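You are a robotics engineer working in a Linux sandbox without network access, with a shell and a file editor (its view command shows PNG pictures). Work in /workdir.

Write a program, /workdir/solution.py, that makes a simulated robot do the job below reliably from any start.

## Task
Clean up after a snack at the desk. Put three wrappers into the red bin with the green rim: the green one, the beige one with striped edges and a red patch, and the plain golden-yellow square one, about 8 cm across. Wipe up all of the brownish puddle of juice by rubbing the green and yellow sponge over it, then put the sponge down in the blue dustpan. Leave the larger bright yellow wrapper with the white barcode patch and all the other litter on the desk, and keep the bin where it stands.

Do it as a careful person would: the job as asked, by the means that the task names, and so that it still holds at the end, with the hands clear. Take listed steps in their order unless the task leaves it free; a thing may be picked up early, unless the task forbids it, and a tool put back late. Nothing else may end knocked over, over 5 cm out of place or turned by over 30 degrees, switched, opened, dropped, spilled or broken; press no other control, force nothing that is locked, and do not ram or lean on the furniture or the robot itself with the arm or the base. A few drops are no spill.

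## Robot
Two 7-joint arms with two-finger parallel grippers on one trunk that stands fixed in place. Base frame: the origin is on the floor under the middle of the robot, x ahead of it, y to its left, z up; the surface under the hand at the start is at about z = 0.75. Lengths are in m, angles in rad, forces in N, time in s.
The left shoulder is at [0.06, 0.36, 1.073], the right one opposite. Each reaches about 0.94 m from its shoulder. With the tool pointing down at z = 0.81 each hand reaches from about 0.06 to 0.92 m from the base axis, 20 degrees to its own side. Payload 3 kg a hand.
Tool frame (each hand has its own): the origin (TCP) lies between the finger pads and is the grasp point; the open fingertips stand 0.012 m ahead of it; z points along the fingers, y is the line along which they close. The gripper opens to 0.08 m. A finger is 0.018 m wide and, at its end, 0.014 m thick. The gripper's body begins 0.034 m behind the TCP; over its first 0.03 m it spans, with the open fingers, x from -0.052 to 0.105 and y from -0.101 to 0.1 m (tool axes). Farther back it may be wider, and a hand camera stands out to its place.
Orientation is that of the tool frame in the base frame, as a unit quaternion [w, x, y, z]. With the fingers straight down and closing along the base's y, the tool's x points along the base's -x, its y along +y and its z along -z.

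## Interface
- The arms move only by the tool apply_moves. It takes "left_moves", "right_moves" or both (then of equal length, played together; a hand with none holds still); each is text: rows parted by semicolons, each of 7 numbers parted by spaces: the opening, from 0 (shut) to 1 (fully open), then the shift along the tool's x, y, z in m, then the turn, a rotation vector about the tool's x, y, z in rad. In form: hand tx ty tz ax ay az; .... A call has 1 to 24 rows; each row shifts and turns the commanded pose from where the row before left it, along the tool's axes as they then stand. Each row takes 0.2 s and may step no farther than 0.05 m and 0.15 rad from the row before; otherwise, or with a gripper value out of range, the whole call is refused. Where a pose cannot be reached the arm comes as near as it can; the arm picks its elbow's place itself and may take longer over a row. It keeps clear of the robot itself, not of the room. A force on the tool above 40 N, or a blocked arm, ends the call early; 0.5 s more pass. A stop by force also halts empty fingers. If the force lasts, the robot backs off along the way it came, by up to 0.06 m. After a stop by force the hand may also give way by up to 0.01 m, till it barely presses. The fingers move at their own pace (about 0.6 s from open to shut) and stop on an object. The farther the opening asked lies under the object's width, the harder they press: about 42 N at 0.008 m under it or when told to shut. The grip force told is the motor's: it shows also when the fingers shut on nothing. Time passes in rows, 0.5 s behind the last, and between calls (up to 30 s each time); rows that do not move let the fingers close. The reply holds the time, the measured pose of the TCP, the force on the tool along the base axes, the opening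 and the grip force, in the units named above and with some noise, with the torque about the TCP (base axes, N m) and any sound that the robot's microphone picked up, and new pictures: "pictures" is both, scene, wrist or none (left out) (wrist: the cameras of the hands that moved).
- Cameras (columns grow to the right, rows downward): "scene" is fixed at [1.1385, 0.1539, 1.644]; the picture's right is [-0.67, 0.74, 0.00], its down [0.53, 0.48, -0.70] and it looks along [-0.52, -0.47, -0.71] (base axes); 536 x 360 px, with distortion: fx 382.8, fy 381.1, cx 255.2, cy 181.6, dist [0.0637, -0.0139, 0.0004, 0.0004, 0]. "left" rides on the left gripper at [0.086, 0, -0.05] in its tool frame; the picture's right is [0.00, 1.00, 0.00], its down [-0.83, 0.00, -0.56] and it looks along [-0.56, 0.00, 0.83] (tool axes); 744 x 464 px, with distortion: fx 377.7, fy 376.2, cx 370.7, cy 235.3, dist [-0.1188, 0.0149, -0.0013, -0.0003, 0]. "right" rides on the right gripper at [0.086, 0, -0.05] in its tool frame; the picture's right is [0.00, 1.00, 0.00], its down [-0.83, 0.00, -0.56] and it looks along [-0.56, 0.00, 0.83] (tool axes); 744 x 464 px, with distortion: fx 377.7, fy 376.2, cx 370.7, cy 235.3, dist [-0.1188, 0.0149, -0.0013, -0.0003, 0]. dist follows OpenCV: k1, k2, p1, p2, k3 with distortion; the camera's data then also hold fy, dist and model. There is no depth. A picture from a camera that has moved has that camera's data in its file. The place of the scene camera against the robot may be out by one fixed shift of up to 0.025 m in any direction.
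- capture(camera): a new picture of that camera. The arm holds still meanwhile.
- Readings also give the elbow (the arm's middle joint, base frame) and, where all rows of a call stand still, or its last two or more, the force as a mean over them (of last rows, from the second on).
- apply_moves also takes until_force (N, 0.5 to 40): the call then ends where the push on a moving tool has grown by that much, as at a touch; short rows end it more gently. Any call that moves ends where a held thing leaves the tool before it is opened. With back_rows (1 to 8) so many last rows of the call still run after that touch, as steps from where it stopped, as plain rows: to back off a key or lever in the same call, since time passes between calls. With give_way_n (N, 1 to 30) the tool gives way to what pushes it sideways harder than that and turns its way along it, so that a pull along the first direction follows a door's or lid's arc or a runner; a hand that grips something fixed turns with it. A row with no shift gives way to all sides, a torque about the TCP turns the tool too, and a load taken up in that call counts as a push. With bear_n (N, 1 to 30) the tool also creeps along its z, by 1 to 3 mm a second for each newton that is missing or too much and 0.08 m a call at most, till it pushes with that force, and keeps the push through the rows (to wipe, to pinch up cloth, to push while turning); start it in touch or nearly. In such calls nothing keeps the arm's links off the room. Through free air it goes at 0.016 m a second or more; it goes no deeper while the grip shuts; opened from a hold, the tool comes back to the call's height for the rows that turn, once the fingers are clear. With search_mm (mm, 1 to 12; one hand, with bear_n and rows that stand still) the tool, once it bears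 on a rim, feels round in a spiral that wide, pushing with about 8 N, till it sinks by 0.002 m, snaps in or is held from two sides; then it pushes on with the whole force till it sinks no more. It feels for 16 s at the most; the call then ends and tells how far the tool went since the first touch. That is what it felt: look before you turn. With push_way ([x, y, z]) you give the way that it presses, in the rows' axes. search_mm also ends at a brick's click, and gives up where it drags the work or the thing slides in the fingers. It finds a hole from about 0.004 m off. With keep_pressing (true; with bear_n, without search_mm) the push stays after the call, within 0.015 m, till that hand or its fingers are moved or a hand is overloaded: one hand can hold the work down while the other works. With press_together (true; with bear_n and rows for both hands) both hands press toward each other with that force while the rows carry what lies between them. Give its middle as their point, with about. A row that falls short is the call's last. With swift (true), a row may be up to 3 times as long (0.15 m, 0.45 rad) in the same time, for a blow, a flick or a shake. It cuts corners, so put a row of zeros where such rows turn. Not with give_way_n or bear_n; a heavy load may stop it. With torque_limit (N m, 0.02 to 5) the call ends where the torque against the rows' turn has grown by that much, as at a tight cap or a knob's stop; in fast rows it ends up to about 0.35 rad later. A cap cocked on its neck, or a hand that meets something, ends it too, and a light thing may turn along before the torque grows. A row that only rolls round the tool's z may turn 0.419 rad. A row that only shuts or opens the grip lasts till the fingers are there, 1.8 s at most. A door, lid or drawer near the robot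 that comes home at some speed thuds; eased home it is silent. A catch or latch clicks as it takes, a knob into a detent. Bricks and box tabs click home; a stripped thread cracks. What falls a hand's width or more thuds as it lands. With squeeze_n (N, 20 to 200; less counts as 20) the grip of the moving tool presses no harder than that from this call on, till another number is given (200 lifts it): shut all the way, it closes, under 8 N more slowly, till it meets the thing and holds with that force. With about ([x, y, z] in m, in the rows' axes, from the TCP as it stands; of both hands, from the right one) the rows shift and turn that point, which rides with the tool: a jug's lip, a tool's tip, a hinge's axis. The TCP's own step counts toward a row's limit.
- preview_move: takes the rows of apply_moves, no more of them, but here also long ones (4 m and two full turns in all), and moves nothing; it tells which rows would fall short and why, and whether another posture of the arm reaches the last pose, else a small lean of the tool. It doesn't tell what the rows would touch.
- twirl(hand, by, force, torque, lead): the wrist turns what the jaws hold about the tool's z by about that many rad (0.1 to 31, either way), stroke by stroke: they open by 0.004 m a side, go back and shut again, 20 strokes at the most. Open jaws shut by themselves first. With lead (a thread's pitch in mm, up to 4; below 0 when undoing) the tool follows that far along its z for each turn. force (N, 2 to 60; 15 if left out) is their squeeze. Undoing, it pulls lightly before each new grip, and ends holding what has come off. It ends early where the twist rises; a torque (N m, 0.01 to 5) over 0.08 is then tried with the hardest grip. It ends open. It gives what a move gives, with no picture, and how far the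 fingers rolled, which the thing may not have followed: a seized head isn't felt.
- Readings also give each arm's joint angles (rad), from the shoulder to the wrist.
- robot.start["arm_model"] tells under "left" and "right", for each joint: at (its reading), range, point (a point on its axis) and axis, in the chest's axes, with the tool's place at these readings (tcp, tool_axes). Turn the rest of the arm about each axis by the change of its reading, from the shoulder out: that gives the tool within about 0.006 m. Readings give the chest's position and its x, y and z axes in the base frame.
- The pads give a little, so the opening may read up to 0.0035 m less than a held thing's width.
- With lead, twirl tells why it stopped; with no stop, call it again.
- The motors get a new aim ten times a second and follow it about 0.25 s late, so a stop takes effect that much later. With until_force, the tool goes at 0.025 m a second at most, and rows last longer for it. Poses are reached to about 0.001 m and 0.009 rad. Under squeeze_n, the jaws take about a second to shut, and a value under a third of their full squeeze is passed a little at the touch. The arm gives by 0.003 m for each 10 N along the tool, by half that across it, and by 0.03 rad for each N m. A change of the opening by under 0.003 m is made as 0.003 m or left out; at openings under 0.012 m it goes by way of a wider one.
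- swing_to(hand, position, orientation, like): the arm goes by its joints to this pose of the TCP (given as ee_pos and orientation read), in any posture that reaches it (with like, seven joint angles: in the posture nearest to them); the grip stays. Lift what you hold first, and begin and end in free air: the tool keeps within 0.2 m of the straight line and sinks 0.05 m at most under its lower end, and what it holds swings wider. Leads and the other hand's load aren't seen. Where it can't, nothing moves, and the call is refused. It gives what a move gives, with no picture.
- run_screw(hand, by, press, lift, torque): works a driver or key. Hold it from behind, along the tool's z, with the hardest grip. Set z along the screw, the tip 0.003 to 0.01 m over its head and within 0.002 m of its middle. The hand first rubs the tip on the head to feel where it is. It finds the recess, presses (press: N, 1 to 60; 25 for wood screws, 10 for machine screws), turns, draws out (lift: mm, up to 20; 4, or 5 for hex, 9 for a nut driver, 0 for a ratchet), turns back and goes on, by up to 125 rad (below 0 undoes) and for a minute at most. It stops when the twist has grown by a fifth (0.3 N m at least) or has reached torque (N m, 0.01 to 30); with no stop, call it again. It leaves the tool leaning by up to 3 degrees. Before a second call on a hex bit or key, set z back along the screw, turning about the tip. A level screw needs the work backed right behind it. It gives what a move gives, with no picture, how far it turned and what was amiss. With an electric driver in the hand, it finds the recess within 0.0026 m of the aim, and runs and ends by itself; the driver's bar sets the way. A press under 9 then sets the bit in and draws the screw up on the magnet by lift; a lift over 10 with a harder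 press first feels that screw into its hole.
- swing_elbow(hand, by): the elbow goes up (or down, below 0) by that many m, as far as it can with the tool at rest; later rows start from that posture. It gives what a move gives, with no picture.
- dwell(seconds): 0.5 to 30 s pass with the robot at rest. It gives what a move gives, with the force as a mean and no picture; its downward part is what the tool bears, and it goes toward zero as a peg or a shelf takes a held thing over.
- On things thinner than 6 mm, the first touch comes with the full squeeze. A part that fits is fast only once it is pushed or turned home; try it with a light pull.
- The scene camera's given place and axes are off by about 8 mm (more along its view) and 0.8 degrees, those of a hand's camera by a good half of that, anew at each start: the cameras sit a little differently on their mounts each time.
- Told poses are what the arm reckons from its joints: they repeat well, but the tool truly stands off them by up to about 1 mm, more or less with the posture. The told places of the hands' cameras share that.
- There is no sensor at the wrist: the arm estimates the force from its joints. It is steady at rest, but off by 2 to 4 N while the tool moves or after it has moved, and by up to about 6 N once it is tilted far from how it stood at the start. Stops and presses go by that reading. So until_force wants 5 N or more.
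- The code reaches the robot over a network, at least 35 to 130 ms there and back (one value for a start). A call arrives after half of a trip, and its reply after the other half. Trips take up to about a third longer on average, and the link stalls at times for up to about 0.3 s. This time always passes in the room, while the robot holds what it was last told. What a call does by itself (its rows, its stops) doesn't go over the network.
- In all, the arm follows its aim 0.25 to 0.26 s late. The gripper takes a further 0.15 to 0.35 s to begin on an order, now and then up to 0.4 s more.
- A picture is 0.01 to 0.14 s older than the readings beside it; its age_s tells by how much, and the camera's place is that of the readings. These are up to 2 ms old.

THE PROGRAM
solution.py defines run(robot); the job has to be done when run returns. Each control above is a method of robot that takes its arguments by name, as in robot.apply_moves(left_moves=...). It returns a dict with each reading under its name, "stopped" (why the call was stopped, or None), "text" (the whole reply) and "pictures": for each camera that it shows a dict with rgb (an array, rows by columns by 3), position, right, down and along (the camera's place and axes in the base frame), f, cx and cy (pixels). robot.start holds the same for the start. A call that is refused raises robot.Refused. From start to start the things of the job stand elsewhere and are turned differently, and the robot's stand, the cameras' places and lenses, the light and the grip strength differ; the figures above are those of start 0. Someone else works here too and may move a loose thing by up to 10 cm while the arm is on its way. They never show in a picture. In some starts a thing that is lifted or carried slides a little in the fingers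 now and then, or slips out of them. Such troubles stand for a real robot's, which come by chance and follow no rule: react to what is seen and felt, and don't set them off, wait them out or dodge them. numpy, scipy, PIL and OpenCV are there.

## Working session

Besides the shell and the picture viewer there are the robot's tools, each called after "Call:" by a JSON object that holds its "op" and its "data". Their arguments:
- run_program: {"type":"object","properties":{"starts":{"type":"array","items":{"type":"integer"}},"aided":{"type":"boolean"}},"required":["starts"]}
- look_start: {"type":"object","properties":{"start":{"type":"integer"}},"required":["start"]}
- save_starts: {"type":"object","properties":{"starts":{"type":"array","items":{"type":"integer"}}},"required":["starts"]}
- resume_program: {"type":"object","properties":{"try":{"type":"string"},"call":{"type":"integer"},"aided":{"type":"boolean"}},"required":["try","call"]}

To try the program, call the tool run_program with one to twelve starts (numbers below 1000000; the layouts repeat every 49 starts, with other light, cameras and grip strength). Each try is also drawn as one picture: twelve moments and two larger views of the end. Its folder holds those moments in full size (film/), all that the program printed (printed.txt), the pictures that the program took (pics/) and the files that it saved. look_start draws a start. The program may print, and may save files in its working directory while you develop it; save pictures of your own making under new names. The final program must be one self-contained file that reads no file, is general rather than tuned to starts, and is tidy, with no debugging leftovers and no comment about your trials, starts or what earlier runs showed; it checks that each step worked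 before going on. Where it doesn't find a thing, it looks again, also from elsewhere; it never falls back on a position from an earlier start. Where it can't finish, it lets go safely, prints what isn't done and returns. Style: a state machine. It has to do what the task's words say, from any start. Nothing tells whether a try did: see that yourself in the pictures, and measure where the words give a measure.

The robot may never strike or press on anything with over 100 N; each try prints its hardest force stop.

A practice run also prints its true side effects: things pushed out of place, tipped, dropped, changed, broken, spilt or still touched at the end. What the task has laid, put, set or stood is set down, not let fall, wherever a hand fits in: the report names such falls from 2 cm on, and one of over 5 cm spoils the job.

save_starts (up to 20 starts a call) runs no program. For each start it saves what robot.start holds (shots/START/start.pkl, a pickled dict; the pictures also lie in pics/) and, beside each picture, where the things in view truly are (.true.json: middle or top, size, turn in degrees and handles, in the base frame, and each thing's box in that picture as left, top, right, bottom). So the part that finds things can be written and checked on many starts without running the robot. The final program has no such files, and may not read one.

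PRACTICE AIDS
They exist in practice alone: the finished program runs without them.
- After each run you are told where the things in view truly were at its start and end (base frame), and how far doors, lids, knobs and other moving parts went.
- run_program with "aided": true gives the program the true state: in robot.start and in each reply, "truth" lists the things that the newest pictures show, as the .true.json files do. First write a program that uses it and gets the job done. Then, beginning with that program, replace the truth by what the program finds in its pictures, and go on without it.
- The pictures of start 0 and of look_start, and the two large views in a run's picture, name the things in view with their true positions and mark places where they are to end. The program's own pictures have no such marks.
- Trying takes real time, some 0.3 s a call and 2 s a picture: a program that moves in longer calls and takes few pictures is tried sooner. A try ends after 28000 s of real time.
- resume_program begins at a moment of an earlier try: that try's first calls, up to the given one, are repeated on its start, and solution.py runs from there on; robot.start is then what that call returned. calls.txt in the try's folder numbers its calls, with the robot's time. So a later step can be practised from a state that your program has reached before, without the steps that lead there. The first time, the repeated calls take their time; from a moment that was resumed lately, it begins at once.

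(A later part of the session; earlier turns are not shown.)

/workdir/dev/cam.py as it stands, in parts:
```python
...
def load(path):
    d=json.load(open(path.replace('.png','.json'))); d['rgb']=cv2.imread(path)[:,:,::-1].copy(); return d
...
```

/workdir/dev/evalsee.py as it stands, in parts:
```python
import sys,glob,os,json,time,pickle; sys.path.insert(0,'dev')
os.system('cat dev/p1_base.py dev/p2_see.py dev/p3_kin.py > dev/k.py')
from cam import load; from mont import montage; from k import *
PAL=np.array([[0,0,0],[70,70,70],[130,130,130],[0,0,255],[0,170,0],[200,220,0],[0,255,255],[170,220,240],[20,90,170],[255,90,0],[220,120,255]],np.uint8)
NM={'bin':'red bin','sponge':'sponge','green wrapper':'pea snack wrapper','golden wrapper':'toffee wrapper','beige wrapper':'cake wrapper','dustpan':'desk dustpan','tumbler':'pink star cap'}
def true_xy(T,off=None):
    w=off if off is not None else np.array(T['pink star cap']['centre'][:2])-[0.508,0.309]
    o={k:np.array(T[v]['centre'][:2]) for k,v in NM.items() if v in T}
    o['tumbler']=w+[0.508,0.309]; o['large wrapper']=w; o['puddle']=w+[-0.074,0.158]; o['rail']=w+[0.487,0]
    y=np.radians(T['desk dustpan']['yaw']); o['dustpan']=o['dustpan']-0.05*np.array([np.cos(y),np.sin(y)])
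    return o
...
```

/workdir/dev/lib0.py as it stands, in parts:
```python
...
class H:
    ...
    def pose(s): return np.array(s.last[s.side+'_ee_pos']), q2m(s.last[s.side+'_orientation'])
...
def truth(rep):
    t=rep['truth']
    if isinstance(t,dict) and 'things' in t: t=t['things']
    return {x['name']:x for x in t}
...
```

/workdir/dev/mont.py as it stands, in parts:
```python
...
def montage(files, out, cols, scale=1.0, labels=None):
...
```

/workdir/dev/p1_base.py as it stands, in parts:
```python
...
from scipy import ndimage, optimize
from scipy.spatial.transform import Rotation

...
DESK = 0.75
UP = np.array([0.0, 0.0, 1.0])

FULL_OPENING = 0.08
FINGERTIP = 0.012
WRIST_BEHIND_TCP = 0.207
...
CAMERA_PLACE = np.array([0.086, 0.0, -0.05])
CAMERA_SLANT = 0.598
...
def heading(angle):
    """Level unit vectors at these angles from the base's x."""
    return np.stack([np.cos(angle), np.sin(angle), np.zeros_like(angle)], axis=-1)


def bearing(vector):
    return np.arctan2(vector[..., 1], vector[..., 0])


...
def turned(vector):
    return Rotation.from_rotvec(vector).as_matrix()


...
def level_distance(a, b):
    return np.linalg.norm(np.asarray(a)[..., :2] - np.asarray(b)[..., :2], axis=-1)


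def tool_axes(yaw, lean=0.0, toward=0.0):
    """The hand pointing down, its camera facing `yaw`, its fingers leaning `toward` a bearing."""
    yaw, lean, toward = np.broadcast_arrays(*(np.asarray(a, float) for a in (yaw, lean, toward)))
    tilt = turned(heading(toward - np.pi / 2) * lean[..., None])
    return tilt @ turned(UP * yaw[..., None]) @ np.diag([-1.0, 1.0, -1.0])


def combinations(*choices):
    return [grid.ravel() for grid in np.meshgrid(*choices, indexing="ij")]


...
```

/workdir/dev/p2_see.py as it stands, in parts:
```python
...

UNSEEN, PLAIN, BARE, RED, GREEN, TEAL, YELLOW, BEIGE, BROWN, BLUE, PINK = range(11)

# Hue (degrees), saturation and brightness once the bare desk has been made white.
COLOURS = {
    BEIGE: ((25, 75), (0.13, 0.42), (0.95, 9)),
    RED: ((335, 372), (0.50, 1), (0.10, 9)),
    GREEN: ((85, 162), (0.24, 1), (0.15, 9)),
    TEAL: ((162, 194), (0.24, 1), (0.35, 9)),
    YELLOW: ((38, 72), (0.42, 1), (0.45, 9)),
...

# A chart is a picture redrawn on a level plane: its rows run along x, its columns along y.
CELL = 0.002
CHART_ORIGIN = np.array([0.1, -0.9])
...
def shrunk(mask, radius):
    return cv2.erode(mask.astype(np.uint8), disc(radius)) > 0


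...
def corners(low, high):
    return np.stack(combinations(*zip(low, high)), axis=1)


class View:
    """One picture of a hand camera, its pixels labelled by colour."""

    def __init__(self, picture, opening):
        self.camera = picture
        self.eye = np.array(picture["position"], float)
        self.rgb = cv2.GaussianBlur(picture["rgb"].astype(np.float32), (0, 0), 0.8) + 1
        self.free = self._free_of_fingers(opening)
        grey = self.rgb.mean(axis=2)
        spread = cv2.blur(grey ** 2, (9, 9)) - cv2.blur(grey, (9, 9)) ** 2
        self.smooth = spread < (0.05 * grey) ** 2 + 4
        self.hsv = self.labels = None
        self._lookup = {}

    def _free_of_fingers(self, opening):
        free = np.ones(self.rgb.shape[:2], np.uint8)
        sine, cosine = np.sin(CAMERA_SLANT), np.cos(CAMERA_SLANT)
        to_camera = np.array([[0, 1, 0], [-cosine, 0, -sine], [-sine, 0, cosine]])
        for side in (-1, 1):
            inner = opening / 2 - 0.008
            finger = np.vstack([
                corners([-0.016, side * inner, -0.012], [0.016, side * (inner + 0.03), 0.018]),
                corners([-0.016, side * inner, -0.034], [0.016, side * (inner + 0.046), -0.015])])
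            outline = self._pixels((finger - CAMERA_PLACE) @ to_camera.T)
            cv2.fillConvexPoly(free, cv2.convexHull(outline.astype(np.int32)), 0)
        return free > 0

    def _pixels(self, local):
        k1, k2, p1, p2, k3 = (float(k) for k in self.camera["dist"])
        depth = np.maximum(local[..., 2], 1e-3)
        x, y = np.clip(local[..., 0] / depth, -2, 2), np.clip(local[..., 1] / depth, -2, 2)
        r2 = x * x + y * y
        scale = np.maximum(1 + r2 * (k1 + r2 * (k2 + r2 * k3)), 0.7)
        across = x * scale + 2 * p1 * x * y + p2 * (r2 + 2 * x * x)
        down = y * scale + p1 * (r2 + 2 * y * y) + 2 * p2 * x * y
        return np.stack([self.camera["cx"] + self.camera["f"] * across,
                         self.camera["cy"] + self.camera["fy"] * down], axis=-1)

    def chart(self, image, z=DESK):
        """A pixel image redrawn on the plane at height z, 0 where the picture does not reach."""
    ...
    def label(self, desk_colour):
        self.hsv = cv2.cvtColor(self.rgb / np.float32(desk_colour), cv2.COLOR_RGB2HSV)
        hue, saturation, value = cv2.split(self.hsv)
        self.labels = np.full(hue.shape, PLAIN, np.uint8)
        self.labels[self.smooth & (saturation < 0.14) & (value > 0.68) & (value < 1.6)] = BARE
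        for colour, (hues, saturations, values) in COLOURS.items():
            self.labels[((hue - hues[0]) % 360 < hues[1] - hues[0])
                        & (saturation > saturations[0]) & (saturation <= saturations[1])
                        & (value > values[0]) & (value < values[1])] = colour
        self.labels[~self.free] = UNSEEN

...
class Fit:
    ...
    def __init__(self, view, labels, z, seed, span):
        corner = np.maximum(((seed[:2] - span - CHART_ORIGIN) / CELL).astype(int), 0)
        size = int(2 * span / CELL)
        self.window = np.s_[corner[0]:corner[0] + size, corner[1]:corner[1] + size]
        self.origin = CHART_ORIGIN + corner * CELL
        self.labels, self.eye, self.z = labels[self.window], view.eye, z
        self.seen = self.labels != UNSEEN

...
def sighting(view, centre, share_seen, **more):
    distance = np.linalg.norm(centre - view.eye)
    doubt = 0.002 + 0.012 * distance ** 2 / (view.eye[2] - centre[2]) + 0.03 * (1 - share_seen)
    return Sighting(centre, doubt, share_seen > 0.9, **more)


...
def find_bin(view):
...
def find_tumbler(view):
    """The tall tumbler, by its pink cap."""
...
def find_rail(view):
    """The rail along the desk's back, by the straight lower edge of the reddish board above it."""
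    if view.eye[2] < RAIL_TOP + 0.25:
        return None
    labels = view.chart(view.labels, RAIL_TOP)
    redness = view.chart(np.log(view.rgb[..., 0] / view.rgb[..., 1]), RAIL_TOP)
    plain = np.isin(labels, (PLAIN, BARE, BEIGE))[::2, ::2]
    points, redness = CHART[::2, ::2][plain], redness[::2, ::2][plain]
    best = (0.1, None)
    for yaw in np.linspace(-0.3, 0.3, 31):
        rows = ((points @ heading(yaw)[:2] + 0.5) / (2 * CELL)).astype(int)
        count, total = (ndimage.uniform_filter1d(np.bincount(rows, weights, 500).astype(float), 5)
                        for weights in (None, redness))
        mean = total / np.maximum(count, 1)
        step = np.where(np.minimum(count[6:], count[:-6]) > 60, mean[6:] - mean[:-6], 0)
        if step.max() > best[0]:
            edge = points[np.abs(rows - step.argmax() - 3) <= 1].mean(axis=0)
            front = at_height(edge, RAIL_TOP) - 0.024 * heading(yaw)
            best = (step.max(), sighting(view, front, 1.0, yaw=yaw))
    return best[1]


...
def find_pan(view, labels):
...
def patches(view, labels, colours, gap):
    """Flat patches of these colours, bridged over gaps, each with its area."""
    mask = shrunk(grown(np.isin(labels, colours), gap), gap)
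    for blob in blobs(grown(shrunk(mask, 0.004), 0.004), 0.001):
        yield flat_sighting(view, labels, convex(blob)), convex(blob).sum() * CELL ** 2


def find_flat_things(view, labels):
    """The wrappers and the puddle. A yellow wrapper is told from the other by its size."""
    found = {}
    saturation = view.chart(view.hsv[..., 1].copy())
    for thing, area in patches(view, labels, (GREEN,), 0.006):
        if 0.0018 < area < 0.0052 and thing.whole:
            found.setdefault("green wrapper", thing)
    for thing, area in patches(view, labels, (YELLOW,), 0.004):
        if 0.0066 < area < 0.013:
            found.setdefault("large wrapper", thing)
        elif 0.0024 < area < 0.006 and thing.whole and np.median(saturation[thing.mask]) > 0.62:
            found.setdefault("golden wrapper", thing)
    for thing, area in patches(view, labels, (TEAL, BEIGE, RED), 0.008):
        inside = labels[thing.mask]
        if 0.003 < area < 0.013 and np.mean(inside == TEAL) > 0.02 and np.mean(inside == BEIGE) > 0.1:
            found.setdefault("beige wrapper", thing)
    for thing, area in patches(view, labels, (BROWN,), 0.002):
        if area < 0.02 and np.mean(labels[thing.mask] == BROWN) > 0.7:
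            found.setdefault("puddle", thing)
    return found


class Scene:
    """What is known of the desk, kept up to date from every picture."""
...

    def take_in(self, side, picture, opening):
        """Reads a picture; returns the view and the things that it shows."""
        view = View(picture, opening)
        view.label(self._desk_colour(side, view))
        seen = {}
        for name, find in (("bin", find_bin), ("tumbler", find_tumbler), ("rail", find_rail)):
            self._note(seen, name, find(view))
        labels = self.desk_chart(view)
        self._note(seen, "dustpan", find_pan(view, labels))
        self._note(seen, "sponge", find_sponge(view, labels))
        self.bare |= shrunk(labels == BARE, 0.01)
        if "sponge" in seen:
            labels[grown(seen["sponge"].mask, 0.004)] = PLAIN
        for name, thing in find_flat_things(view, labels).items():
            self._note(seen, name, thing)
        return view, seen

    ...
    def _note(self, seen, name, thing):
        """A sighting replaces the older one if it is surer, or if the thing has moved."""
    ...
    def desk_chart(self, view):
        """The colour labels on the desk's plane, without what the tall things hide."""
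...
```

View /workdir/view/a.png

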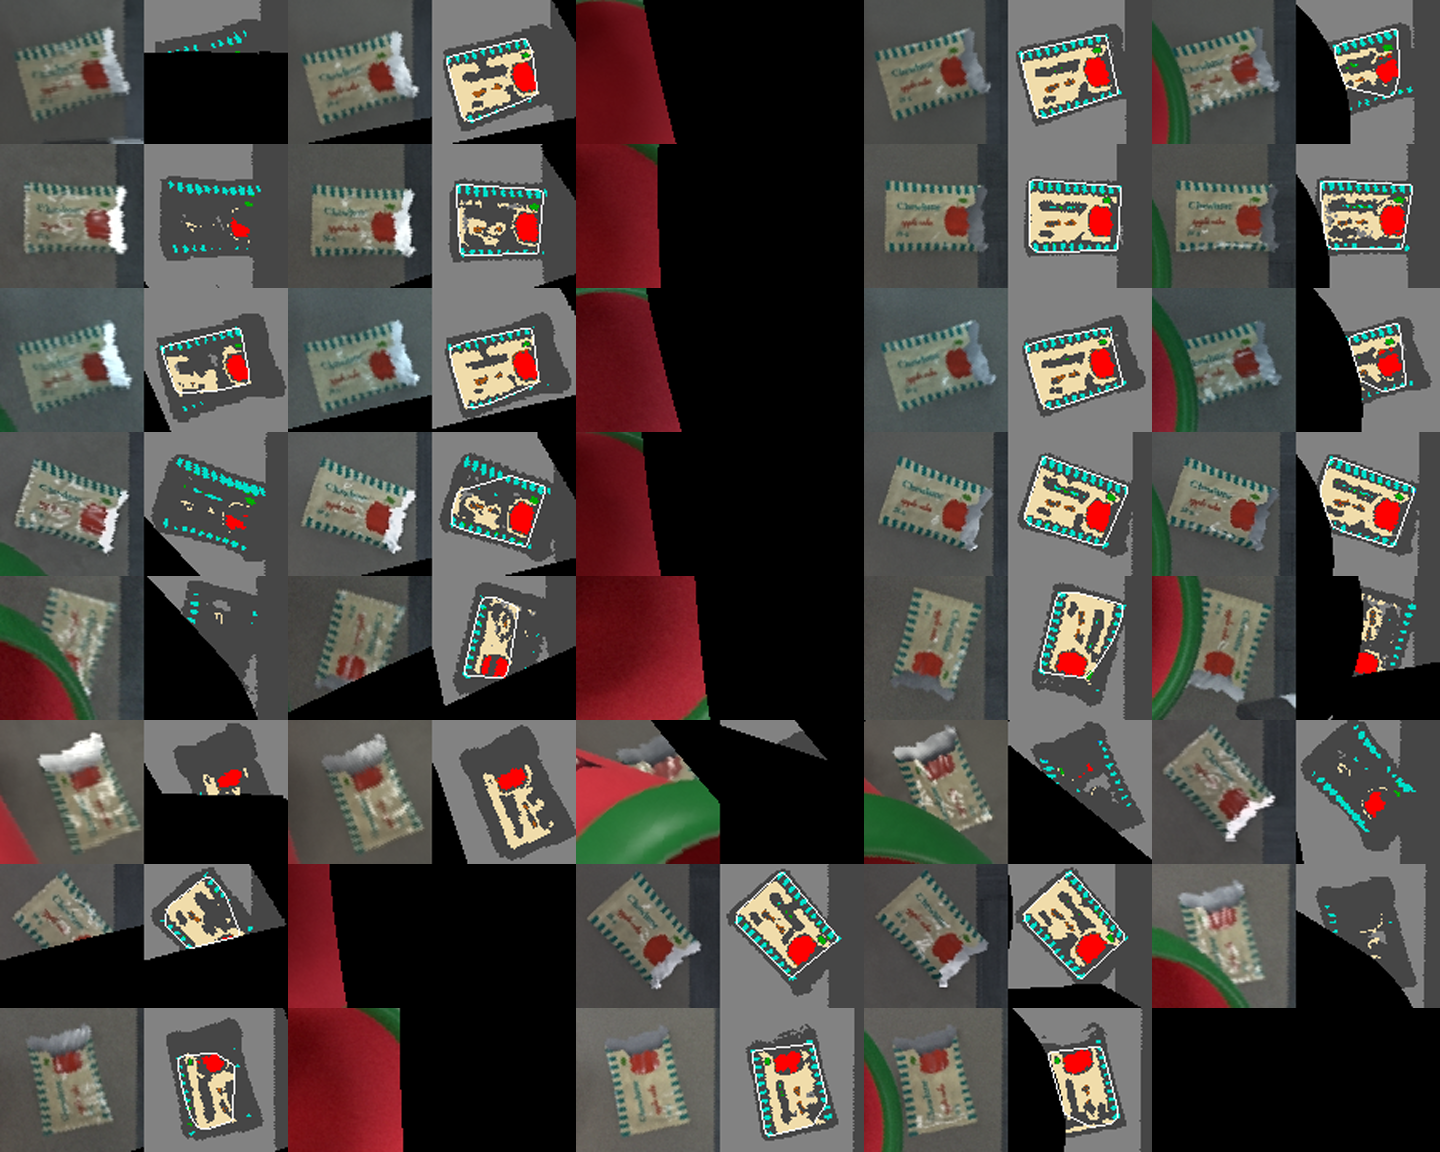

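```bash
cd /workdir; python3 - <<'E'
import re
s=open('dev/p1_base.py').read()
a=s.index('def tool_axes('); b=s.index('def combinations(')
s=s[:a]+'''def poses(position, yaw, ahead=0.0, aside=0.0):
    """Poses of the hand as x, y, z, yaw and a level vector for its lean.

    At zero lean the fingers point down and the camera faces `yaw`. The fingertips lean `ahead`
    along that bearing and `aside` to the left of it.
    """
    yaw = np.asarray(yaw, float)
    lean = along(yaw, ahead, aside)[..., :2]
    position = np.broadcast_to(position, yaw.shape + (3,))
    return np.concatenate([position, yaw[..., None], lean], axis=-1)


def tool_axes(pose):
    tilt = turned(np.stack([pose[..., 5], -pose[..., 4], 0 * pose[..., 3]], axis=-1))
    return tilt @ turned(UP * pose[..., 3:4]) @ FINGERS_DOWN


def carrying(pose, point, place):
    """The poses shifted so that a point of the tool frame comes to lie at `place`."""
    offset = (tool_axes(pose) @ np.asarray(point)[..., None])[..., 0]
    return np.concatenate([place - offset, pose[..., 3:]], axis=-1)


def raised(pose, by):
    return pose + [0, 0, by, 0, 0, 0]


'''+s[b:]
s=s.replace('''def bearing(vector):''','''def along(angle, ahead, aside=0.0):
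    """Level vectors given by their parts along a bearing and to the left of it."""
    return (heading(angle) * np.asarray(ahead)[..., None]
            + heading(angle + np.pi / 2) * np.asarray(aside)[..., None])


def bearing(vector):''')
s=s.replace("FULL_OPENING = 0.08\n","FINGERS_DOWN = np.diag([-1.0, 1.0, -1.0])\nFULL_OPENING = 0.08\n")
open('dev/p1_base.py','w').write(s)

s=open('dev/p2_see.py').read()
s=s.replace('''        for colour, (hues, saturations, values) in COLOURS.items():''','''        for colour, hues, saturations, values in COLOURS:''')
a=s.index('COLOURS = {'); b=s.index('# A chart is')
s=s[:a]+'''COLOURS = [
    (BEIGE, (25, 75), (0.13, 0.42), (0.95, 9)),
    (BEIGE, (25, 110), (0.06, 0.42), (1.25, 9)),
    (RED, (335, 372), (0.45, 1), (0.10, 9)),
    (GREEN, (85, 162), (0.24, 1), (0.15, 9)),
    (TEAL, (162, 194), (0.20, 1), (0.35, 9)),
    (YELLOW, (38, 72), (0.42, 1), (0.45, 9)),
    (BROWN, (17, 38), (0.33, 1), (0.45, 9)),
    (BLUE, (194, 230), (0.34, 1), (0.25, 9)),
    (PINK, (295, 340), (0.24, 0.6), (0.90, 9)),
]

'''+s[b:]
s=s.replace("- 0.024 * heading(yaw)","- 0.042 * heading(yaw)")
s=s.replace("def __init__(self, picture, opening):","def __init__(self, picture, opening, load=None):").replace("self._free_of_fingers(opening)","self._free_of_hand(opening, load)")
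a=s.index('    def _free_of_fingers'); b=s.index('    def _pixels')
s=s[:a]+'''    def _free_of_hand(self, opening, load):
        """The pixels that neither the fingers nor what they hold can cover."""
        inner = opening / 2 - 0.006
        shapes = [np.vstack([
            corners([-0.014, side * inner, -0.012], [0.014, side * (inner + 0.026), 0.017]),
            corners([-0.014, side * inner, -0.034], [0.014, side * (inner + 0.042), -0.015])])
            for side in (-1, 1)]
        if load is not None:
            shapes.append(load.outline(0.006))
        sine, cosine = np.sin(CAMERA_SLANT), np.cos(CAMERA_SLANT)
        to_camera = np.array([[0, 1, 0], [-cosine, 0, -sine], [-sine, 0, cosine]])
        free = np.ones(self.rgb.shape[:2], np.uint8)
        for shape in shapes:
            outline = self._pixels((shape - CAMERA_PLACE) @ to_camera.T)
            cv2.fillConvexPoly(free, cv2.convexHull(outline.astype(np.int32)), 0)
        return free > 0

'''+s[b:]
s=s.replace('''        if 0.003 < area < 0.013 and np.mean(inside == TEAL) > 0.02 and np.mean(inside == BEIGE) > 0.1:
            found.setdefault("beige wrapper", thing)''','''        marks = np.mean(inside == TEAL) > 0.02 or 0.03 < np.mean(inside == RED) < 0.4
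        if 0.003 < area < 0.013 and marks and np.mean(inside == BEIGE) > 0.25:
            found.setdefault("beige wrapper", thing)''')
s=s.replace("def take_in(self, side, picture, opening):","def take_in(self, side, picture, opening, load=None):").replace("view = View(picture, opening)","view = View(picture, opening, load)")
open('dev/p2_see.py','w').write(s)
E
cat > /tmp/b.py <<'E'
import sys,glob,json; sys.path.insert(0,'dev')
from evalsee import *
ims=[]
for r in sorted(glob.glob('runs/010_*'))[4:12]:
    T=json.load(open(r+'/truth.json')); X=true_xy(T); sc=Scene()
    for f in sorted(glob.glob(r+'/pics/*right.png')):
        c=load(f); v,seen=sc.take_in('right',c,0.08)
        i,j=((X['beige wrapper']-CHART_ORIGIN)/CELL).astype(int)
        w=np.s_[i-45:i+45,j-45:j+45]
        a=v.chart(c['rgb'])[w][:,:,::-1]; b=PAL[sc.desk_chart(v)[w]]
        if 'beige wrapper' in seen: b[seen['beige wrapper'].mask[w]&~shrunk(seen['beige wrapper'].mask,0.002)[w]]=255
        if (b>0).mean()>0.3: ims.append(np.hstack([a,b]))
montage(ims,'view/a.png',6,1.3)
E
python3 dev/evalsee.py 2>&1 | cut -c1-250; python3 /tmp/b.py
```

```text
490 | bin4 rai14 dus5 spo4 gre13 lar4 gol3 bei30 pud2 | spo4 gre9 lar1 gol5 bei15 pud5 | bin5 rai1 dus7 | bin8 rai54 bei15 | bin4 rai5 dus9 bei7 0.3s
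491 | bin3 rai8 dus6 spo1 gre6 lar5 pud3 | spo3 gre8 lar4 gol5 bei9 pud7 | bin1 rai3 dus2 | bin3 rai14 spo3 gre6 bei10 | bin0 rai8 dus4 spo2 gre4 bei9 0.3s
492 | bin3 rai13 dus4 spo4 gre8 lar6 bei16 pud9 | spo2 gre6 lar8 gol7 bei14 pud9 | bin3 rai3 dus4 | bin5 rai23 gre4 bei10 | bin1 rai1 dus1 gre8 bei11 0.3s
493 | bin2 rai1 dus2 spo2 gre4 lar5 pud6 | spo1 gre5 lar6 gol5 bei12 pud6 | bin2 rai1 dus2 | bin1 spo2 gre6 bei10 | bin0 rai8 dus5 spo0 bei9 0.3s
495 | bin8 rai7 dus11 spo7 gre11 lar11 bei49 pud2 | dus11 spo6 gre7 lar7 gol11 bei20 pud1 | bin6 rai5 dus8 | bin8 rai5 gre8 bei16 | bin5 dus11 spo7 bei23 0.3s
496 | bin10 rai9 dus8 spo11 gre11 lar12 gol23 bei17 pud10 | dus6 spo7 gre7 lar8 gol18 bei20 pud7 | bin16 rai5 dus8 | bin11 dus12 0.3s
497 | bin9 rai16 dus7 spo9 gre11 lar7 gol13 | spo7 gre9 lar7 gol11 bei36 pud1 | bin9 rai9 dus6 | bin5 rai21 gre6 bei17 | bin6 rai5 dus5 gre6 bei19 0.5s
498 | bin9 rai9 dus7 spo5 gre8 | dus8 spo6 gre9 lar5 gol11 bei9 pud3 | bin8 rai5 dus5 | bin4 rai8 bei9 | bin6 rai9 dus7 gre5 bei8 0.4s
500 | bin1 rai2 dus1 spo4 gre11 lar7 bei19 pud10 | spo1 gre7 lar5 gol5 bei12 pud5 | bin4 rai3 dus1 | bin1 bei13 | bin2 rai1 dus3 bei15 0.3s
502 | bin9 rai15 dus9 spo6 gre7 lar3 gol15 pud9 | spo3 gre10 lar10 gol11 bei31 pud6 | bin14 rai19 dus7 | bin10 rai4 gre4 bei8 | bin6 dus8 spo9 gre8 bei6 0.3s
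504 | bin1 rai7 dus1 spo2 gre5 lar6 pud9 | spo3 gre6 lar10 gol8 bei21 pud10 | bin3 rai3 dus2 | bin7 rai42 bei11 | bin2 rai3 dus5 bei40 0.4s
506 | bin2 rai4 dus3 spo1 gre7 lar5 pud6 | dus3 spo1 gre9 lar7 gol5 bei26 pud7 | bin4 rai2 dus1 | bin3 rai28 gre6 bei13 | bin1 rai5 dus1 gre6 0.3s
bin 47 [-2.  -1.1] [3.4 4.6]
rail 42 [ 1.6 -1.4] [13.6  4.6]
dustpan 40 [-2.1 -0.5] [3.8 4.6]
sponge 30 [-1.5 -0.8] [3.1 3.5]
green wrapper 37 [-4.2 -2.3] [4.5 3.8]
large wrapper 23 [-3.1  4.4] [3.2 3.1]
golden wrapper 16 [-1.9 -3.4] [7.  7.7]
beige wrapper 38 [-8.3 -3.9] [12.8 11.2]
puddle 22 [4.2 2.4] [3.9 2.9]
```

View /workdir/view/a.png

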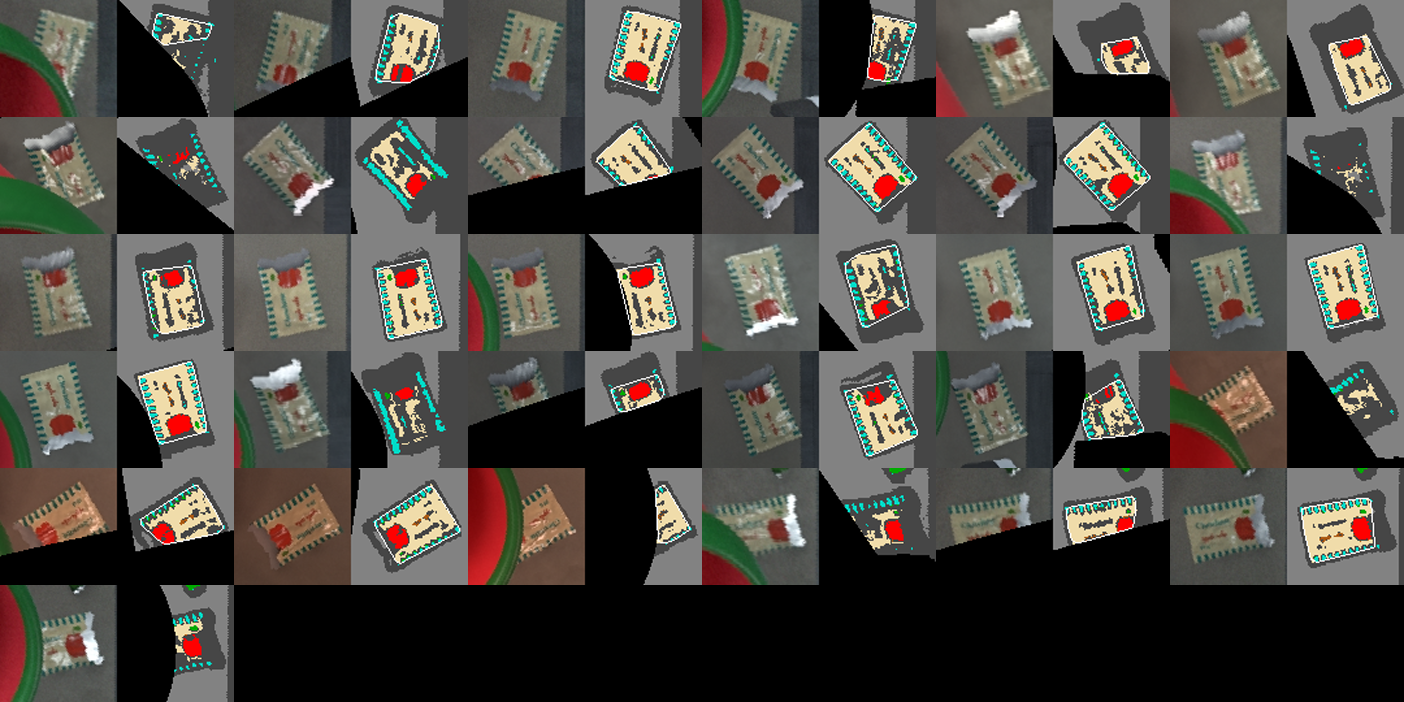

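```bash
cd /workdir; python3 - <<'E'
s=open('dev/p2_see.py').read()
s=s.replace("UNSEEN, PLAIN, BARE, RED, GREEN, TEAL, YELLOW, BEIGE, BROWN, BLUE, PINK = range(11)","UNSEEN, PLAIN, BARE, RED, GREEN, TEAL, YELLOW, BEIGE, BROWN, BLUE, PINK, PALE = range(12)")
s=s.replace('''        self.labels[self.smooth & (saturation < 0.14)''','''        self.labels[value > 1.25] = PALE
        self.labels[self.smooth & (saturation < 0.14)''')
s=s.replace("plain = np.isin(labels, (PLAIN, BARE, BEIGE))","plain = np.isin(labels, (PLAIN, BARE, BEIGE, PALE))")
a=s.index('    for thing, area in patches(view, labels, (TEAL, BEIGE, RED), 0.008):'); b=s.index('    for thing, area in patches(view, labels, (BROWN,)')
s=s[:a]+'''    for ground in ((BEIGE, PALE), (BEIGE,)):
        for thing, area in patches(view, labels, (TEAL, RED, *ground), 0.008):
            teal, red, beige = (np.mean(labels[thing.mask] == c) for c in (TEAL, RED, BEIGE))
            marks = sum((0.015 < teal < 0.4, 0.015 < red < 0.4, beige > 0.2))
            if 0.003 < area < 0.013 and marks >= 2:
                found.setdefault("beige wrapper", thing)
'''+s[b:]
s=s.replace('''        for name, find in (("bin", find_bin), ("tumbler", find_tumbler), ("rail", find_rail)):
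            self._note(seen, name, find(view))
        labels = self.desk_chart(view)
        self._note(seen, "dustpan", find_pan(view, labels))
''','''        self._note(seen, "bin", find_bin(view))
        self._note(seen, "tumbler", find_tumbler(view))
        if "rail" not in self.things:
            self._note(seen, "rail", find_rail(view))
        labels = self.desk_chart(view)
        self._note(seen, "dustpan", find_pan(view, labels))
        if "dustpan" in seen and seen["dustpan"].whole:
            self._note(seen, "rail", find_rail(view))
''')
open('dev/p2_see.py','w').write(s)
s=open('dev/evalsee.py').read()
s=s.replace("[220,120,255]]","[220,120,255],[255,255,255]]")
open('dev/evalsee.py','w').write(s)
E
cat > dev/p3_kin.py <<'E'
# --------------------------------------------------------------------------------- kinematics

@dataclass
class Postures:
    """A batch of joint angles, with where they put the joints and the tool."""
    angles: np.ndarray
    joints: np.ndarray
    axes: np.ndarray
    position: np.ndarray
    rotation: np.ndarray


class Kinematics:
    LEAST_ELBOW_BEND = 0.62
    JOINT_MARGIN = 0.06

    def __init__(self, start, side):
        model = start["arm_model"][side]
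        chest, frame = np.array(start["chest position"]), np.array(start["chest axes"])
        self.rest = np.array(model["at"])
        self.low, self.high = np.array(model["range"]).T
        self.low, self.high = self.low + self.JOINT_MARGIN, self.high - self.JOINT_MARGIN
        self.low[3] = self.LEAST_ELBOW_BEND
        self.points = chest + np.array(model["point"]) @ frame
        self.axes = np.array(model["axis"]) @ frame
        self.axes /= np.linalg.norm(self.axes, axis=1, keepdims=True)
        self.tcp = chest + np.array(model["tcp"]) @ frame
        self.tool = (np.array(model["tool_axes"]) @ frame).T
        self.shoulder = self.points[0]
        self.sense = np.sign(self.axes[0, 2])

    def yaw_at(self, position, roll):
        """About the yaw that the hand has at this place with its last joint at `roll`."""
        return bearing(position - self.shoulder) - self.sense * roll

    def forward(self, angles):
        angles = np.atleast_2d(angles)
        rotation, shift = np.tile(np.eye(3), (len(angles), 1, 1)), np.zeros((len(angles), 3))
        joints, axes = [], []
        for point, axis, angle in zip(self.points, self.axes, (angles - self.rest).T):
            joints.append(rotation @ point + shift)
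            axes.append(rotation @ axis)
            rotation = rotation @ turned(angle[:, None] * axis)
            shift = joints[-1] - rotation @ point
        return Postures(angles, np.stack(joints, 1), np.stack(axes, 1),
                        rotation @ self.tcp + shift, rotation @ self.tool)

    def solve(self, pose):
        """Elbow-up postures for a batch of poses, and by how much each falls short."""
        position, rotation = pose[:, :3], tool_axes(pose)
        aim = bearing(wrist_of(pose) - self.shoulder)
        far = np.clip((level_distance(position, self.shoulder) - 0.35) / 0.45, 0, 1)
        angles = np.stack([self.sense * aim, 0.9 * far, 0 * far, 2.6 - 1.5 * far, 0 * far,
                           0.5 + 0.5 * far, self.sense * (aim - pose[:, 3])], axis=1)
        for _ in range(12):
            now = self.forward(np.clip(angles, self.low, self.high))
            twist = Rotation.from_matrix(rotation @ now.rotation.transpose(0, 2, 1)).as_rotvec()
            error = np.hstack([position - now.position, 0.3 * twist])
            columns = np.concatenate([np.cross(now.axes, now.position[:, None] - now.joints),
                                      0.3 * now.axes], axis=2)
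            for _ in range(2):
                normal = columns.transpose(0, 2, 1) @ columns + 1e-4 * np.eye(6)
                step = (columns @ np.linalg.solve(normal, error[..., None]))[..., 0]
                stuck = (((now.angles <= self.low) & (step < 0))
                         | ((now.angles >= self.high) & (step > 0)))
                columns = columns * ~stuck[..., None]
            angles = now.angles + step / np.maximum(1, np.abs(step).max(axis=1)[:, None] / 0.35)
        return now, np.linalg.norm(error, axis=1)


def wrist_of(pose):
    return pose[:, :3] - WRIST_BEHIND_TCP * tool_axes(pose)[:, :, 2]


def hand_boxes(opening):
    """The fingers, then the hand, its camera and the wrist, as boxes in the tool frame."""
    tips, knuckles = opening / 2 + 0.014, opening / 2 + 0.028
    return np.array([
        [[-0.009, -tips, -0.012], [0.009, tips, FINGERTIP]],
        [[-0.010, -knuckles, -0.034], [0.010, knuckles, -0.012]],
        [[-0.021, -0.104, -0.060], [0.021, 0.104, -0.034]],
        [[-0.030, -0.104, -0.125], [0.030, 0.104, -0.060]],
        [[-0.056, -0.018, -0.092], [-0.020, 0.018, -0.046]],
        [[0.020, -0.016, -0.100], [0.110, 0.016, -0.049]],
        [[-0.042, 0.000, -0.160], [0.042, 0.100, -0.100]],
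        [[-0.046, -0.046, -0.290], [0.046, 0.046, -0.100]]])


@dataclass
class Load:
    """What a hand holds, as a box in the tool frame."""
    name: str
    centre: np.ndarray
    axes: np.ndarray
    half: np.ndarray

    def outline(self, margin):
        return self.centre + corners(-self.half - margin, self.half + margin) @ self.axes.T

    def clearance(self, pose, points):
        rotation = tool_axes(pose)
        return box_clearance(pose[:, :3] + rotation @ self.centre, rotation @ self.axes,
                             [[-self.half, self.half]], points)


def near(points, places, margin):
    inside = (points > places.min(axis=0) - margin) & (points < places.max(axis=0) + margin)
    return points[inside.all(axis=1)].astype(np.float32)


def box_clearance(position, rotation, boxes, points):
    """For each frame, the least distance from boxes that ride on it to the points."""
    least = np.full(len(position), 1.0)
    boxes = np.asarray(boxes, np.float32)
    for at in range(0, len(position), 40):
        part = slice(at, at + 40)
        outline = np.einsum("nij,kj->nki", rotation[part], corners(boxes[:, 0].min(axis=0),
                                                                   boxes[:, 1].max(axis=0)))
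        close = near(points, (position[part, None] + outline).reshape(-1, 3), 0.06)
        offsets = (close - position[part, None].astype(np.float32)).transpose(0, 2, 1)
        local = rotation[part].transpose(0, 2, 1).astype(np.float32) @ offsets
        for low, high in boxes[..., None]:
            gap = np.maximum(np.maximum(low - local, local - high), 0)
            squares = (gap * gap).sum(axis=1).min(axis=1, initial=1.0)
            least[part] = np.minimum(least[part], np.sqrt(squares))
    return least


def segment_clearance(start, end, points):
    """For each segment, its least distance to the points."""
    points = near(points, np.vstack([start, end]), 0.12)
    direction = end - start
    squared = (direction * direction).sum(axis=1, keepdims=True)
    reach = direction @ points.T - (direction * start).sum(axis=1, keepdims=True)
    share = np.clip(reach / squared, 0, 1)
    squares = distance.cdist(start, points, "sqeuclidean") - share * (2 * reach - share * squared)
    return np.sqrt(np.maximum(squares.min(axis=1, initial=1.0), 0))


def hand_clearance(pose, opening, points):
    """For each pose, the least distance from the hand to the points and its body to the desk."""
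    boxes, rotation = hand_boxes(opening), tool_axes(pose)
    heights = (rotation[:, None, None, 2] * boxes[2:]).min(axis=2).sum(axis=2).min(axis=1)
    return np.minimum(box_clearance(pose[:, :3], rotation, boxes, points),
                      pose[:, 2] + heights - DESK)


def link_clearance(postures, points):
    """For each posture, the least distance from the forearm and the wrist to the points."""
    elbow, wrist, side = postures.joints[:, 3], postures.joints[:, 5], postures.axes[:, 5]
    column = postures.position - WRIST_BEHIND_TCP * postures.rotation[:, :, 2]
    capsules = [(wrist, column, 0.058), (wrist, wrist + 0.085 * side, 0.050),
                (wrist, elbow, 0.055), (wrist + 0.085 * side, elbow + 0.02 * side, 0.045)]
    return np.min([segment_clearance(start, end, points) - radius
                   for start, end, radius in capsules], axis=0)


E
sed -i 's/^from scipy.spatial.transform import Rotation/from scipy.spatial import distance\nfrom scipy.spatial.transform import Rotation/' dev/p1_base.py
sed -i 's/    distance = np.linalg.norm(centre - view.eye)/    reach = np.linalg.norm(centre - view.eye)/; s/0.012 \* distance \*\* 2/0.012 * reach ** 2/' dev/p2_see.py
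python3 dev/evalsee.py 2>&1 | cut -c1-250; python3 /tmp/b.py; cat runs/008_start1/printed.txt | cut -c1-220 | head -60; tail -60 runs/008_start1/solution.py
```

```text
490 | bin4 rai14 dus5 spo4 gre13 lar4 gol3 bei29 pud2 | spo4 gre9 lar1 gol5 bei3 pud5 | bin5 dus7 rai1 | bin8 bei7 | bin4 dus9 rai5 bei11 0.3s
491 | bin3 rai8 dus6 spo1 gre6 lar5 bei3 pud3 | spo3 gre8 lar4 gol5 bei2 pud7 | bin1 dus2 rai3 | bin3 spo3 gre6 bei7 | bin0 dus4 spo2 gre4 bei7 0.3s
492 | bin3 rai13 dus4 spo4 gre8 lar6 bei2 pud9 | spo2 gre6 lar8 gol7 bei2 pud9 | bin3 dus4 rai3 | bin5 gre4 bei2 | bin1 dus1 rai1 gre8 bei17 0.3s
493 | bin2 rai1 dus2 spo2 gre4 lar5 bei7 pud6 | spo1 gre5 lar6 gol5 bei4 pud6 | bin2 dus2 rai1 | bin1 spo2 gre6 bei3 | bin0 dus5 rai8 spo0 bei4 0.3s
495 | bin8 rai7 dus11 spo7 gre11 lar11 bei49 pud2 | dus11 spo6 gre7 lar7 gol11 bei20 pud1 | bin6 dus8 rai5 | bin8 gre8 bei13 | bin5 dus11 spo7 bei21 0.4s
496 | bin10 rai9 dus8 spo11 gre11 lar12 gol23 bei28 pud10 | dus6 spo7 gre7 lar8 gol18 bei14 pud7 | bin16 dus8 rai5 | bin11 dus12 bei26 0.3s
497 | bin9 rai16 dus7 spo9 gre11 lar7 gol13 bei17 | spo7 gre9 lar7 gol11 bei35 pud1 | bin9 dus6 rai9 | bin5 gre6 bei10 | bin6 dus5 rai5 gre6 bei12 0.5s
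498 | bin9 rai9 dus7 spo5 gre8 | dus8 spo6 gre9 lar5 gol11 bei8 pud3 | bin8 dus5 rai5 | bin4 bei9 | bin6 dus7 rai9 gre5 bei8 0.4s
500 | bin1 rai2 dus1 spo4 gre11 lar7 bei9 pud10 | spo1 gre7 lar5 gol5 bei6 pud5 | bin4 dus1 rai3 | bin1 bei6 | bin2 dus3 bei7 0.3s
502 | bin9 rai15 dus9 spo6 gre7 lar3 gol15 bei13 pud9 | spo3 gre10 lar10 gol11 bei40 pud6 | bin14 dus7 rai19 | bin10 gre4 bei3 | bin6 dus8 spo9 gre8 bei6 0.4s
504 | bin1 rai7 dus1 spo2 gre5 lar6 bei31 pud9 | spo3 gre6 lar10 gol8 bei21 pud10 | bin3 dus2 rai3 | bin7 bei10 | bin2 dus5 rai3 bei39 0.4s
506 | bin2 rai4 dus3 spo1 gre7 lar5 bei17 pud6 | dus3 spo1 gre9 lar7 gol5 bei22 pud7 | bin4 dus1 rai2 | bin3 gre6 bei3 | bin1 dus1 rai5 gre6 bei26 0.4s
bin 47 [-2.  -1.1] [3.4 4.6]
rail 31 [-3.1  0.1] [7.  2.2]
dustpan 40 [-2.1 -0.5] [3.8 4.6]
sponge 30 [-1.5 -0.8] [3.1 3.5]
green wrapper 37 [-4.2 -2.3] [4.5 3.8]
large wrapper 23 [-3.1  4.4] [3.2 3.1]
golden wrapper 16 [-1.9 -3.4] [7.  7.7]
beige wrapper 46 [-9.4  0.7] [11.9 10. ]
puddle 22 [4.2 2.4] [3.9 2.9]
--- 0 0.008 0 0 4 wyaw 88 yaw -92 [0.659, 0.016, 0.754]
 touch [0.6674, 0.0159, 0.7641] [1.8, -0.2, 1.9]
 shut [0.6675, 0.0157, 0.7642] [1.4, -0.4, 5.5] 0.0016 19.6 None
 lift 0.0016 19.6 [0.666, 0.017, 0.801] None
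--- 0 0.015 0 0 4 wyaw -94 yaw -94 [0.649, -0.006, 0.756]
 touch [0.665, -0.0067, 0.7642] [-0.5, 0.6, 1.3]
 shut [0.6648, -0.0071, 0.7641] [0.2, 0.4, 4.4] 0.0016 19.3 None
 lift 0.0016 19.4 [0.663, -0.006, 0.802] None
--- 30 0 0 0 4 wyaw -96 yaw -66 [0.648, -0.008, 0.756]
 touch [0.6478, -0.0082, 0.7643] [-0.5, -0.6, 2.0]
 shut [0.6482, -0.0078, 0.7643] [-1.5, 0.8, 3.6] 0.0016 20.1 None
 lift 0.0015 20.2 [0.648, -0.008, 0.799] None
--- 60 0 0 0 4 wyaw -96 yaw -36 [0.662, -0.01, 0.755]
 touch [0.6622, -0.0099, 0.7645] [3.0, 0.1, 1.5]
 shut [0.6627, -0.0097, 0.7644] [3.8, -0.8, 3.9] 0.0016 19.3 None
 lift 0.0016 19.1 [0.661, -0.012, 0.794] None
--- 90 0 0 0 4 wyaw -97 yaw -7 [0.66, -0.009, 0.754]
 touch [0.6599, -0.0089, 0.7647] [-1.1, -0.1, -0.5]
 shut [0.6604, -0.0094, 0.7645] [-1.2, 0.4, 3.8] 0.0016 19.4 None
 lift 0.0016 19.7 [0.659, -0.007, 0.797] None
--- 90 0 0 0 10 wyaw -101 yaw -11 [0.66, -0.003, 0.755]
 touch [0.6607, -0.0037, 0.7645] [-0.8, 0.5, -0.7]
 shut [0.6609, -0.0045, 0.7642] [-0.9, 1.4, 10.2] 0.0016 19.4 None
 lift 0.0016 19.2 [0.659, 0.0, 0.794] None
--- 90 0 0 0 0 wyaw -102 yaw -12 [0.66, -0.015, 0.756]
 touch [0.6604, -0.0151, 0.7644] [0.3, 0.4, -0.1]
 shut [0.6597, -0.0145, 0.7648] [0.4, -0.4, 2.0] 0.0016 19.9 None
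 lift 0.0016 19.7 [0.66, -0.012, 0.802] None
--- 90 0 0.02 25 4 wyaw -104 yaw -14 [0.66, -0.013, 0.756]
 touch [0.6401, -0.0083, 0.7665] [-1.8, -1.0, 0.0]
 shut [0.6411, -0.0082, 0.7665] [-0.2, -0.7, 4.0] 0.0016 19.6 None
 lift 0.0016 19.2 [0.659, -0.01, 0.796] None
--- 90 0 0 40 4 wyaw -103 yaw -13 [0.687, -0.001, 0.757]
 touch [0.6867, -0.0007, 0.7743] [-0.7, 0.9, 0.5]
 shut [0.6884, -0.0018, 0.7738] [-1.6, 1.5, 3.9] 0.0006 38.6 None
 lift 0.0007 39.1 [0.686, 0.002, 0.784] None
--- 45 0 0 25 4 wyaw -114 yaw -69 [0.66, -0.002, 0.756]
 touch [0.6607, -0.0018, 0.7664] [-1.4, -0.9, 0.4]
 shut [0.6611, -0.0029, 0.7662] [-1.8, -0.3, 4.2] 0.0016 19.6 None
 lift 0.0016 19.2 [0.662, -0.001, 0.801] None
--- 120 0 0 25 4 wyaw -111 yaw 9 [0.656, -0.014, 0.755]
 touch [0.6562, -0.0143, 0.7666] [1.4, 0.4, 4.0]
 shut [0.6564, -0.0141, 0.7667] [0.6, 0.8, 4.7] 0.0016 19.6 None
 lift 0.0016 19.2 [0.654, -0.009, 0.789] None
--- 90 0.03 0 25 4 wyaw 92 yaw 2 [0.656, -0.015, 0.755]
 touch [0.6546, 0.0147, 0.7664] [0.1, 0.9, 1.8]
 shut [0.6553, 0.0153, 0.7662] [-0.7, 0.5, 3.7] 0.0016 22.8 None
 lift 0.0015 22.9 [0.655, 0.008, 0.788] None
        s.g=min(1.0,s.g)
    def pose(s): return np.array(s.last[s.side+'_ee_pos']), q2m(s.last[s.side+'_orientation'])
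    def send(s, rows, **kw):
        txt='; '.join(' '.join(f'{v:.5f}' for v in r) for r in rows)
        kw.setdefault('pictures','none')
        s.last=s.r.apply_moves(**{s.side+'_moves':txt}, **kw); return s.last
    def rows(s, p1, R1, step=0.04, turn=0.12, g=None):
        p0,R0=s.pose(); g=s.g if g is None else g
        rv=Rot.from_matrix(R0.T@R1).as_rotvec()
        n=max(1,int(np.ceil(max(np.linalg.norm(p1-p0)/step, np.linalg.norm(rv)/turn))))
        out=[]; R=R0
        for i in range(n):
            out.append([g,*(R.T@(p1-p0)/n),*(rv/n)]); R=R@Rot.from_rotvec(rv/n).as_matrix()
        return out
    def go(s, p1, R1=None, step=0.04, g=None, **kw):
        if g is not None: s.g=g
        R1=s.pose()[1] if R1 is None else R1
        rows=s.rows(np.array(p1,float),R1,step)
        for i in range(0,len(rows),24):
            r=s.send(rows[i:i+24],**kw)
            if r['stopped']: break
        return r
    def grip(s,g,n=4,**kw):
        s.g=g; return s.send([[g,0,0,0,0,0,0]]*n,**kw)
    def show(s,tag=''):
        l=s.last; k=s.side
        print(tag,'t=%.1f'%l['time'],'p',l[k+'_ee_pos'],'F',l[k+'_ft_force'],'w',l[k+'_gripper_width'],'gf',l[k+'_grasp_force'],'q',l[k+'_joint angles'],'STOP' if l['stopped'] else '',l['stopped'] or '', [x for x in l['text'].split('\n') if 'sound' in x])
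def truth(rep):
    t=rep['truth']
    if isinstance(t,dict) and 'things' in t: t=t['things']
    return {x['name']:x for x in t}
def campose(target, dist, yaw, tilt):
    """tool pose so that the camera looks at target from dist, tilt from the vertical"""
    R=orient(yaw, tilt-np.arcsin(0.5628), yaw)
    along=R@np.array([-0.5628,0,0.8266])
    c=np.array(target)-along*dist
    return c-R@np.array([0.086,0,-0.05]), R
def yaw_of(t):
    if 'yaw' in t: return np.radians(t['yaw'])
    C=np.array(t['corners']); e=max([C[1]-C[0],C[2]-C[1]],key=lambda v:np.linalg.norm(v[:2])); return np.arctan2(e[1],e[0])
def run(robot):
    T=truth(robot.start)
    h=H(robot,'left'); l=H(robot,'right')
    n='cake wrapper'
    c=np.array(T[n]['centre'])
    h.go([c[0]-0.05,c[1],1.05],orient(-0.5)); r=h.go([c[0]-0.02,c[1],0.85],pictures='wrist')
    for off,dy,dx,lean,F in [(0,0.008,0,0,4),(0,0.015,0,0,4),(30,0,0,0,4),(60,0,0,0,4),(90,0,0,0,4),(90,0,0,0,10),(90,0,0,0,0),(90,0,0.02,25,4),(90,0,0,40,4),(45,0,0,25,4),(120,0,0,25,4),(90,0.03,0,25,4)]:
        t=truth(r)[n]; c=np.array(t['centre']); w=yaw_of(t)
        yaw=(w+np.radians(off)+0.6+np.pi/2)%np.pi-np.pi/2-0.6
        c=c+rz(yaw)@[-dx,dy,0]
        R=orient(yaw,np.radians(lean),yaw)
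        print('---',off,dy,dx,lean,F,'wyaw %.0f yaw %.0f'%(np.degrees(w),np.degrees(yaw)),t['centre'])
        h.go([c[0],c[1],0.80],R); h.go([c[0],c[1],0.776],R)
        h.go([c[0],c[1],0.755],R,step=0.004,until_force=5); print(' touch',h.last['left_ee_pos'],h.last['left_ft_force'])
        h.g=0
        if F: r=h.send([[0,0,0,0,0,0,0]]*6,bear_n=F,squeeze_n=20)
        else: r=h.send([[0,0,0,0,0,0,0]]*6,squeeze_n=20)
        print(' shut',r['left_ee_pos'],r['left_ft_force'],r['left_gripper_width'],r['left_grasp_force'],r['stopped'])
        r=h.go([c[0],c[1],0.81],R,step=0.02,pictures='wrist'); print(' lift',r['left_gripper_width'],r['left_grasp_force'],truth(r).get(n,{}).get('centre'),r['stopped'])
        h.go([0.66,-0.01,0.80],R); h.go([0.66,-0.01,0.775],R); h.grip(1,4); r=h.go([0.64,-0.01,0.85],R,pictures='wrist')
```

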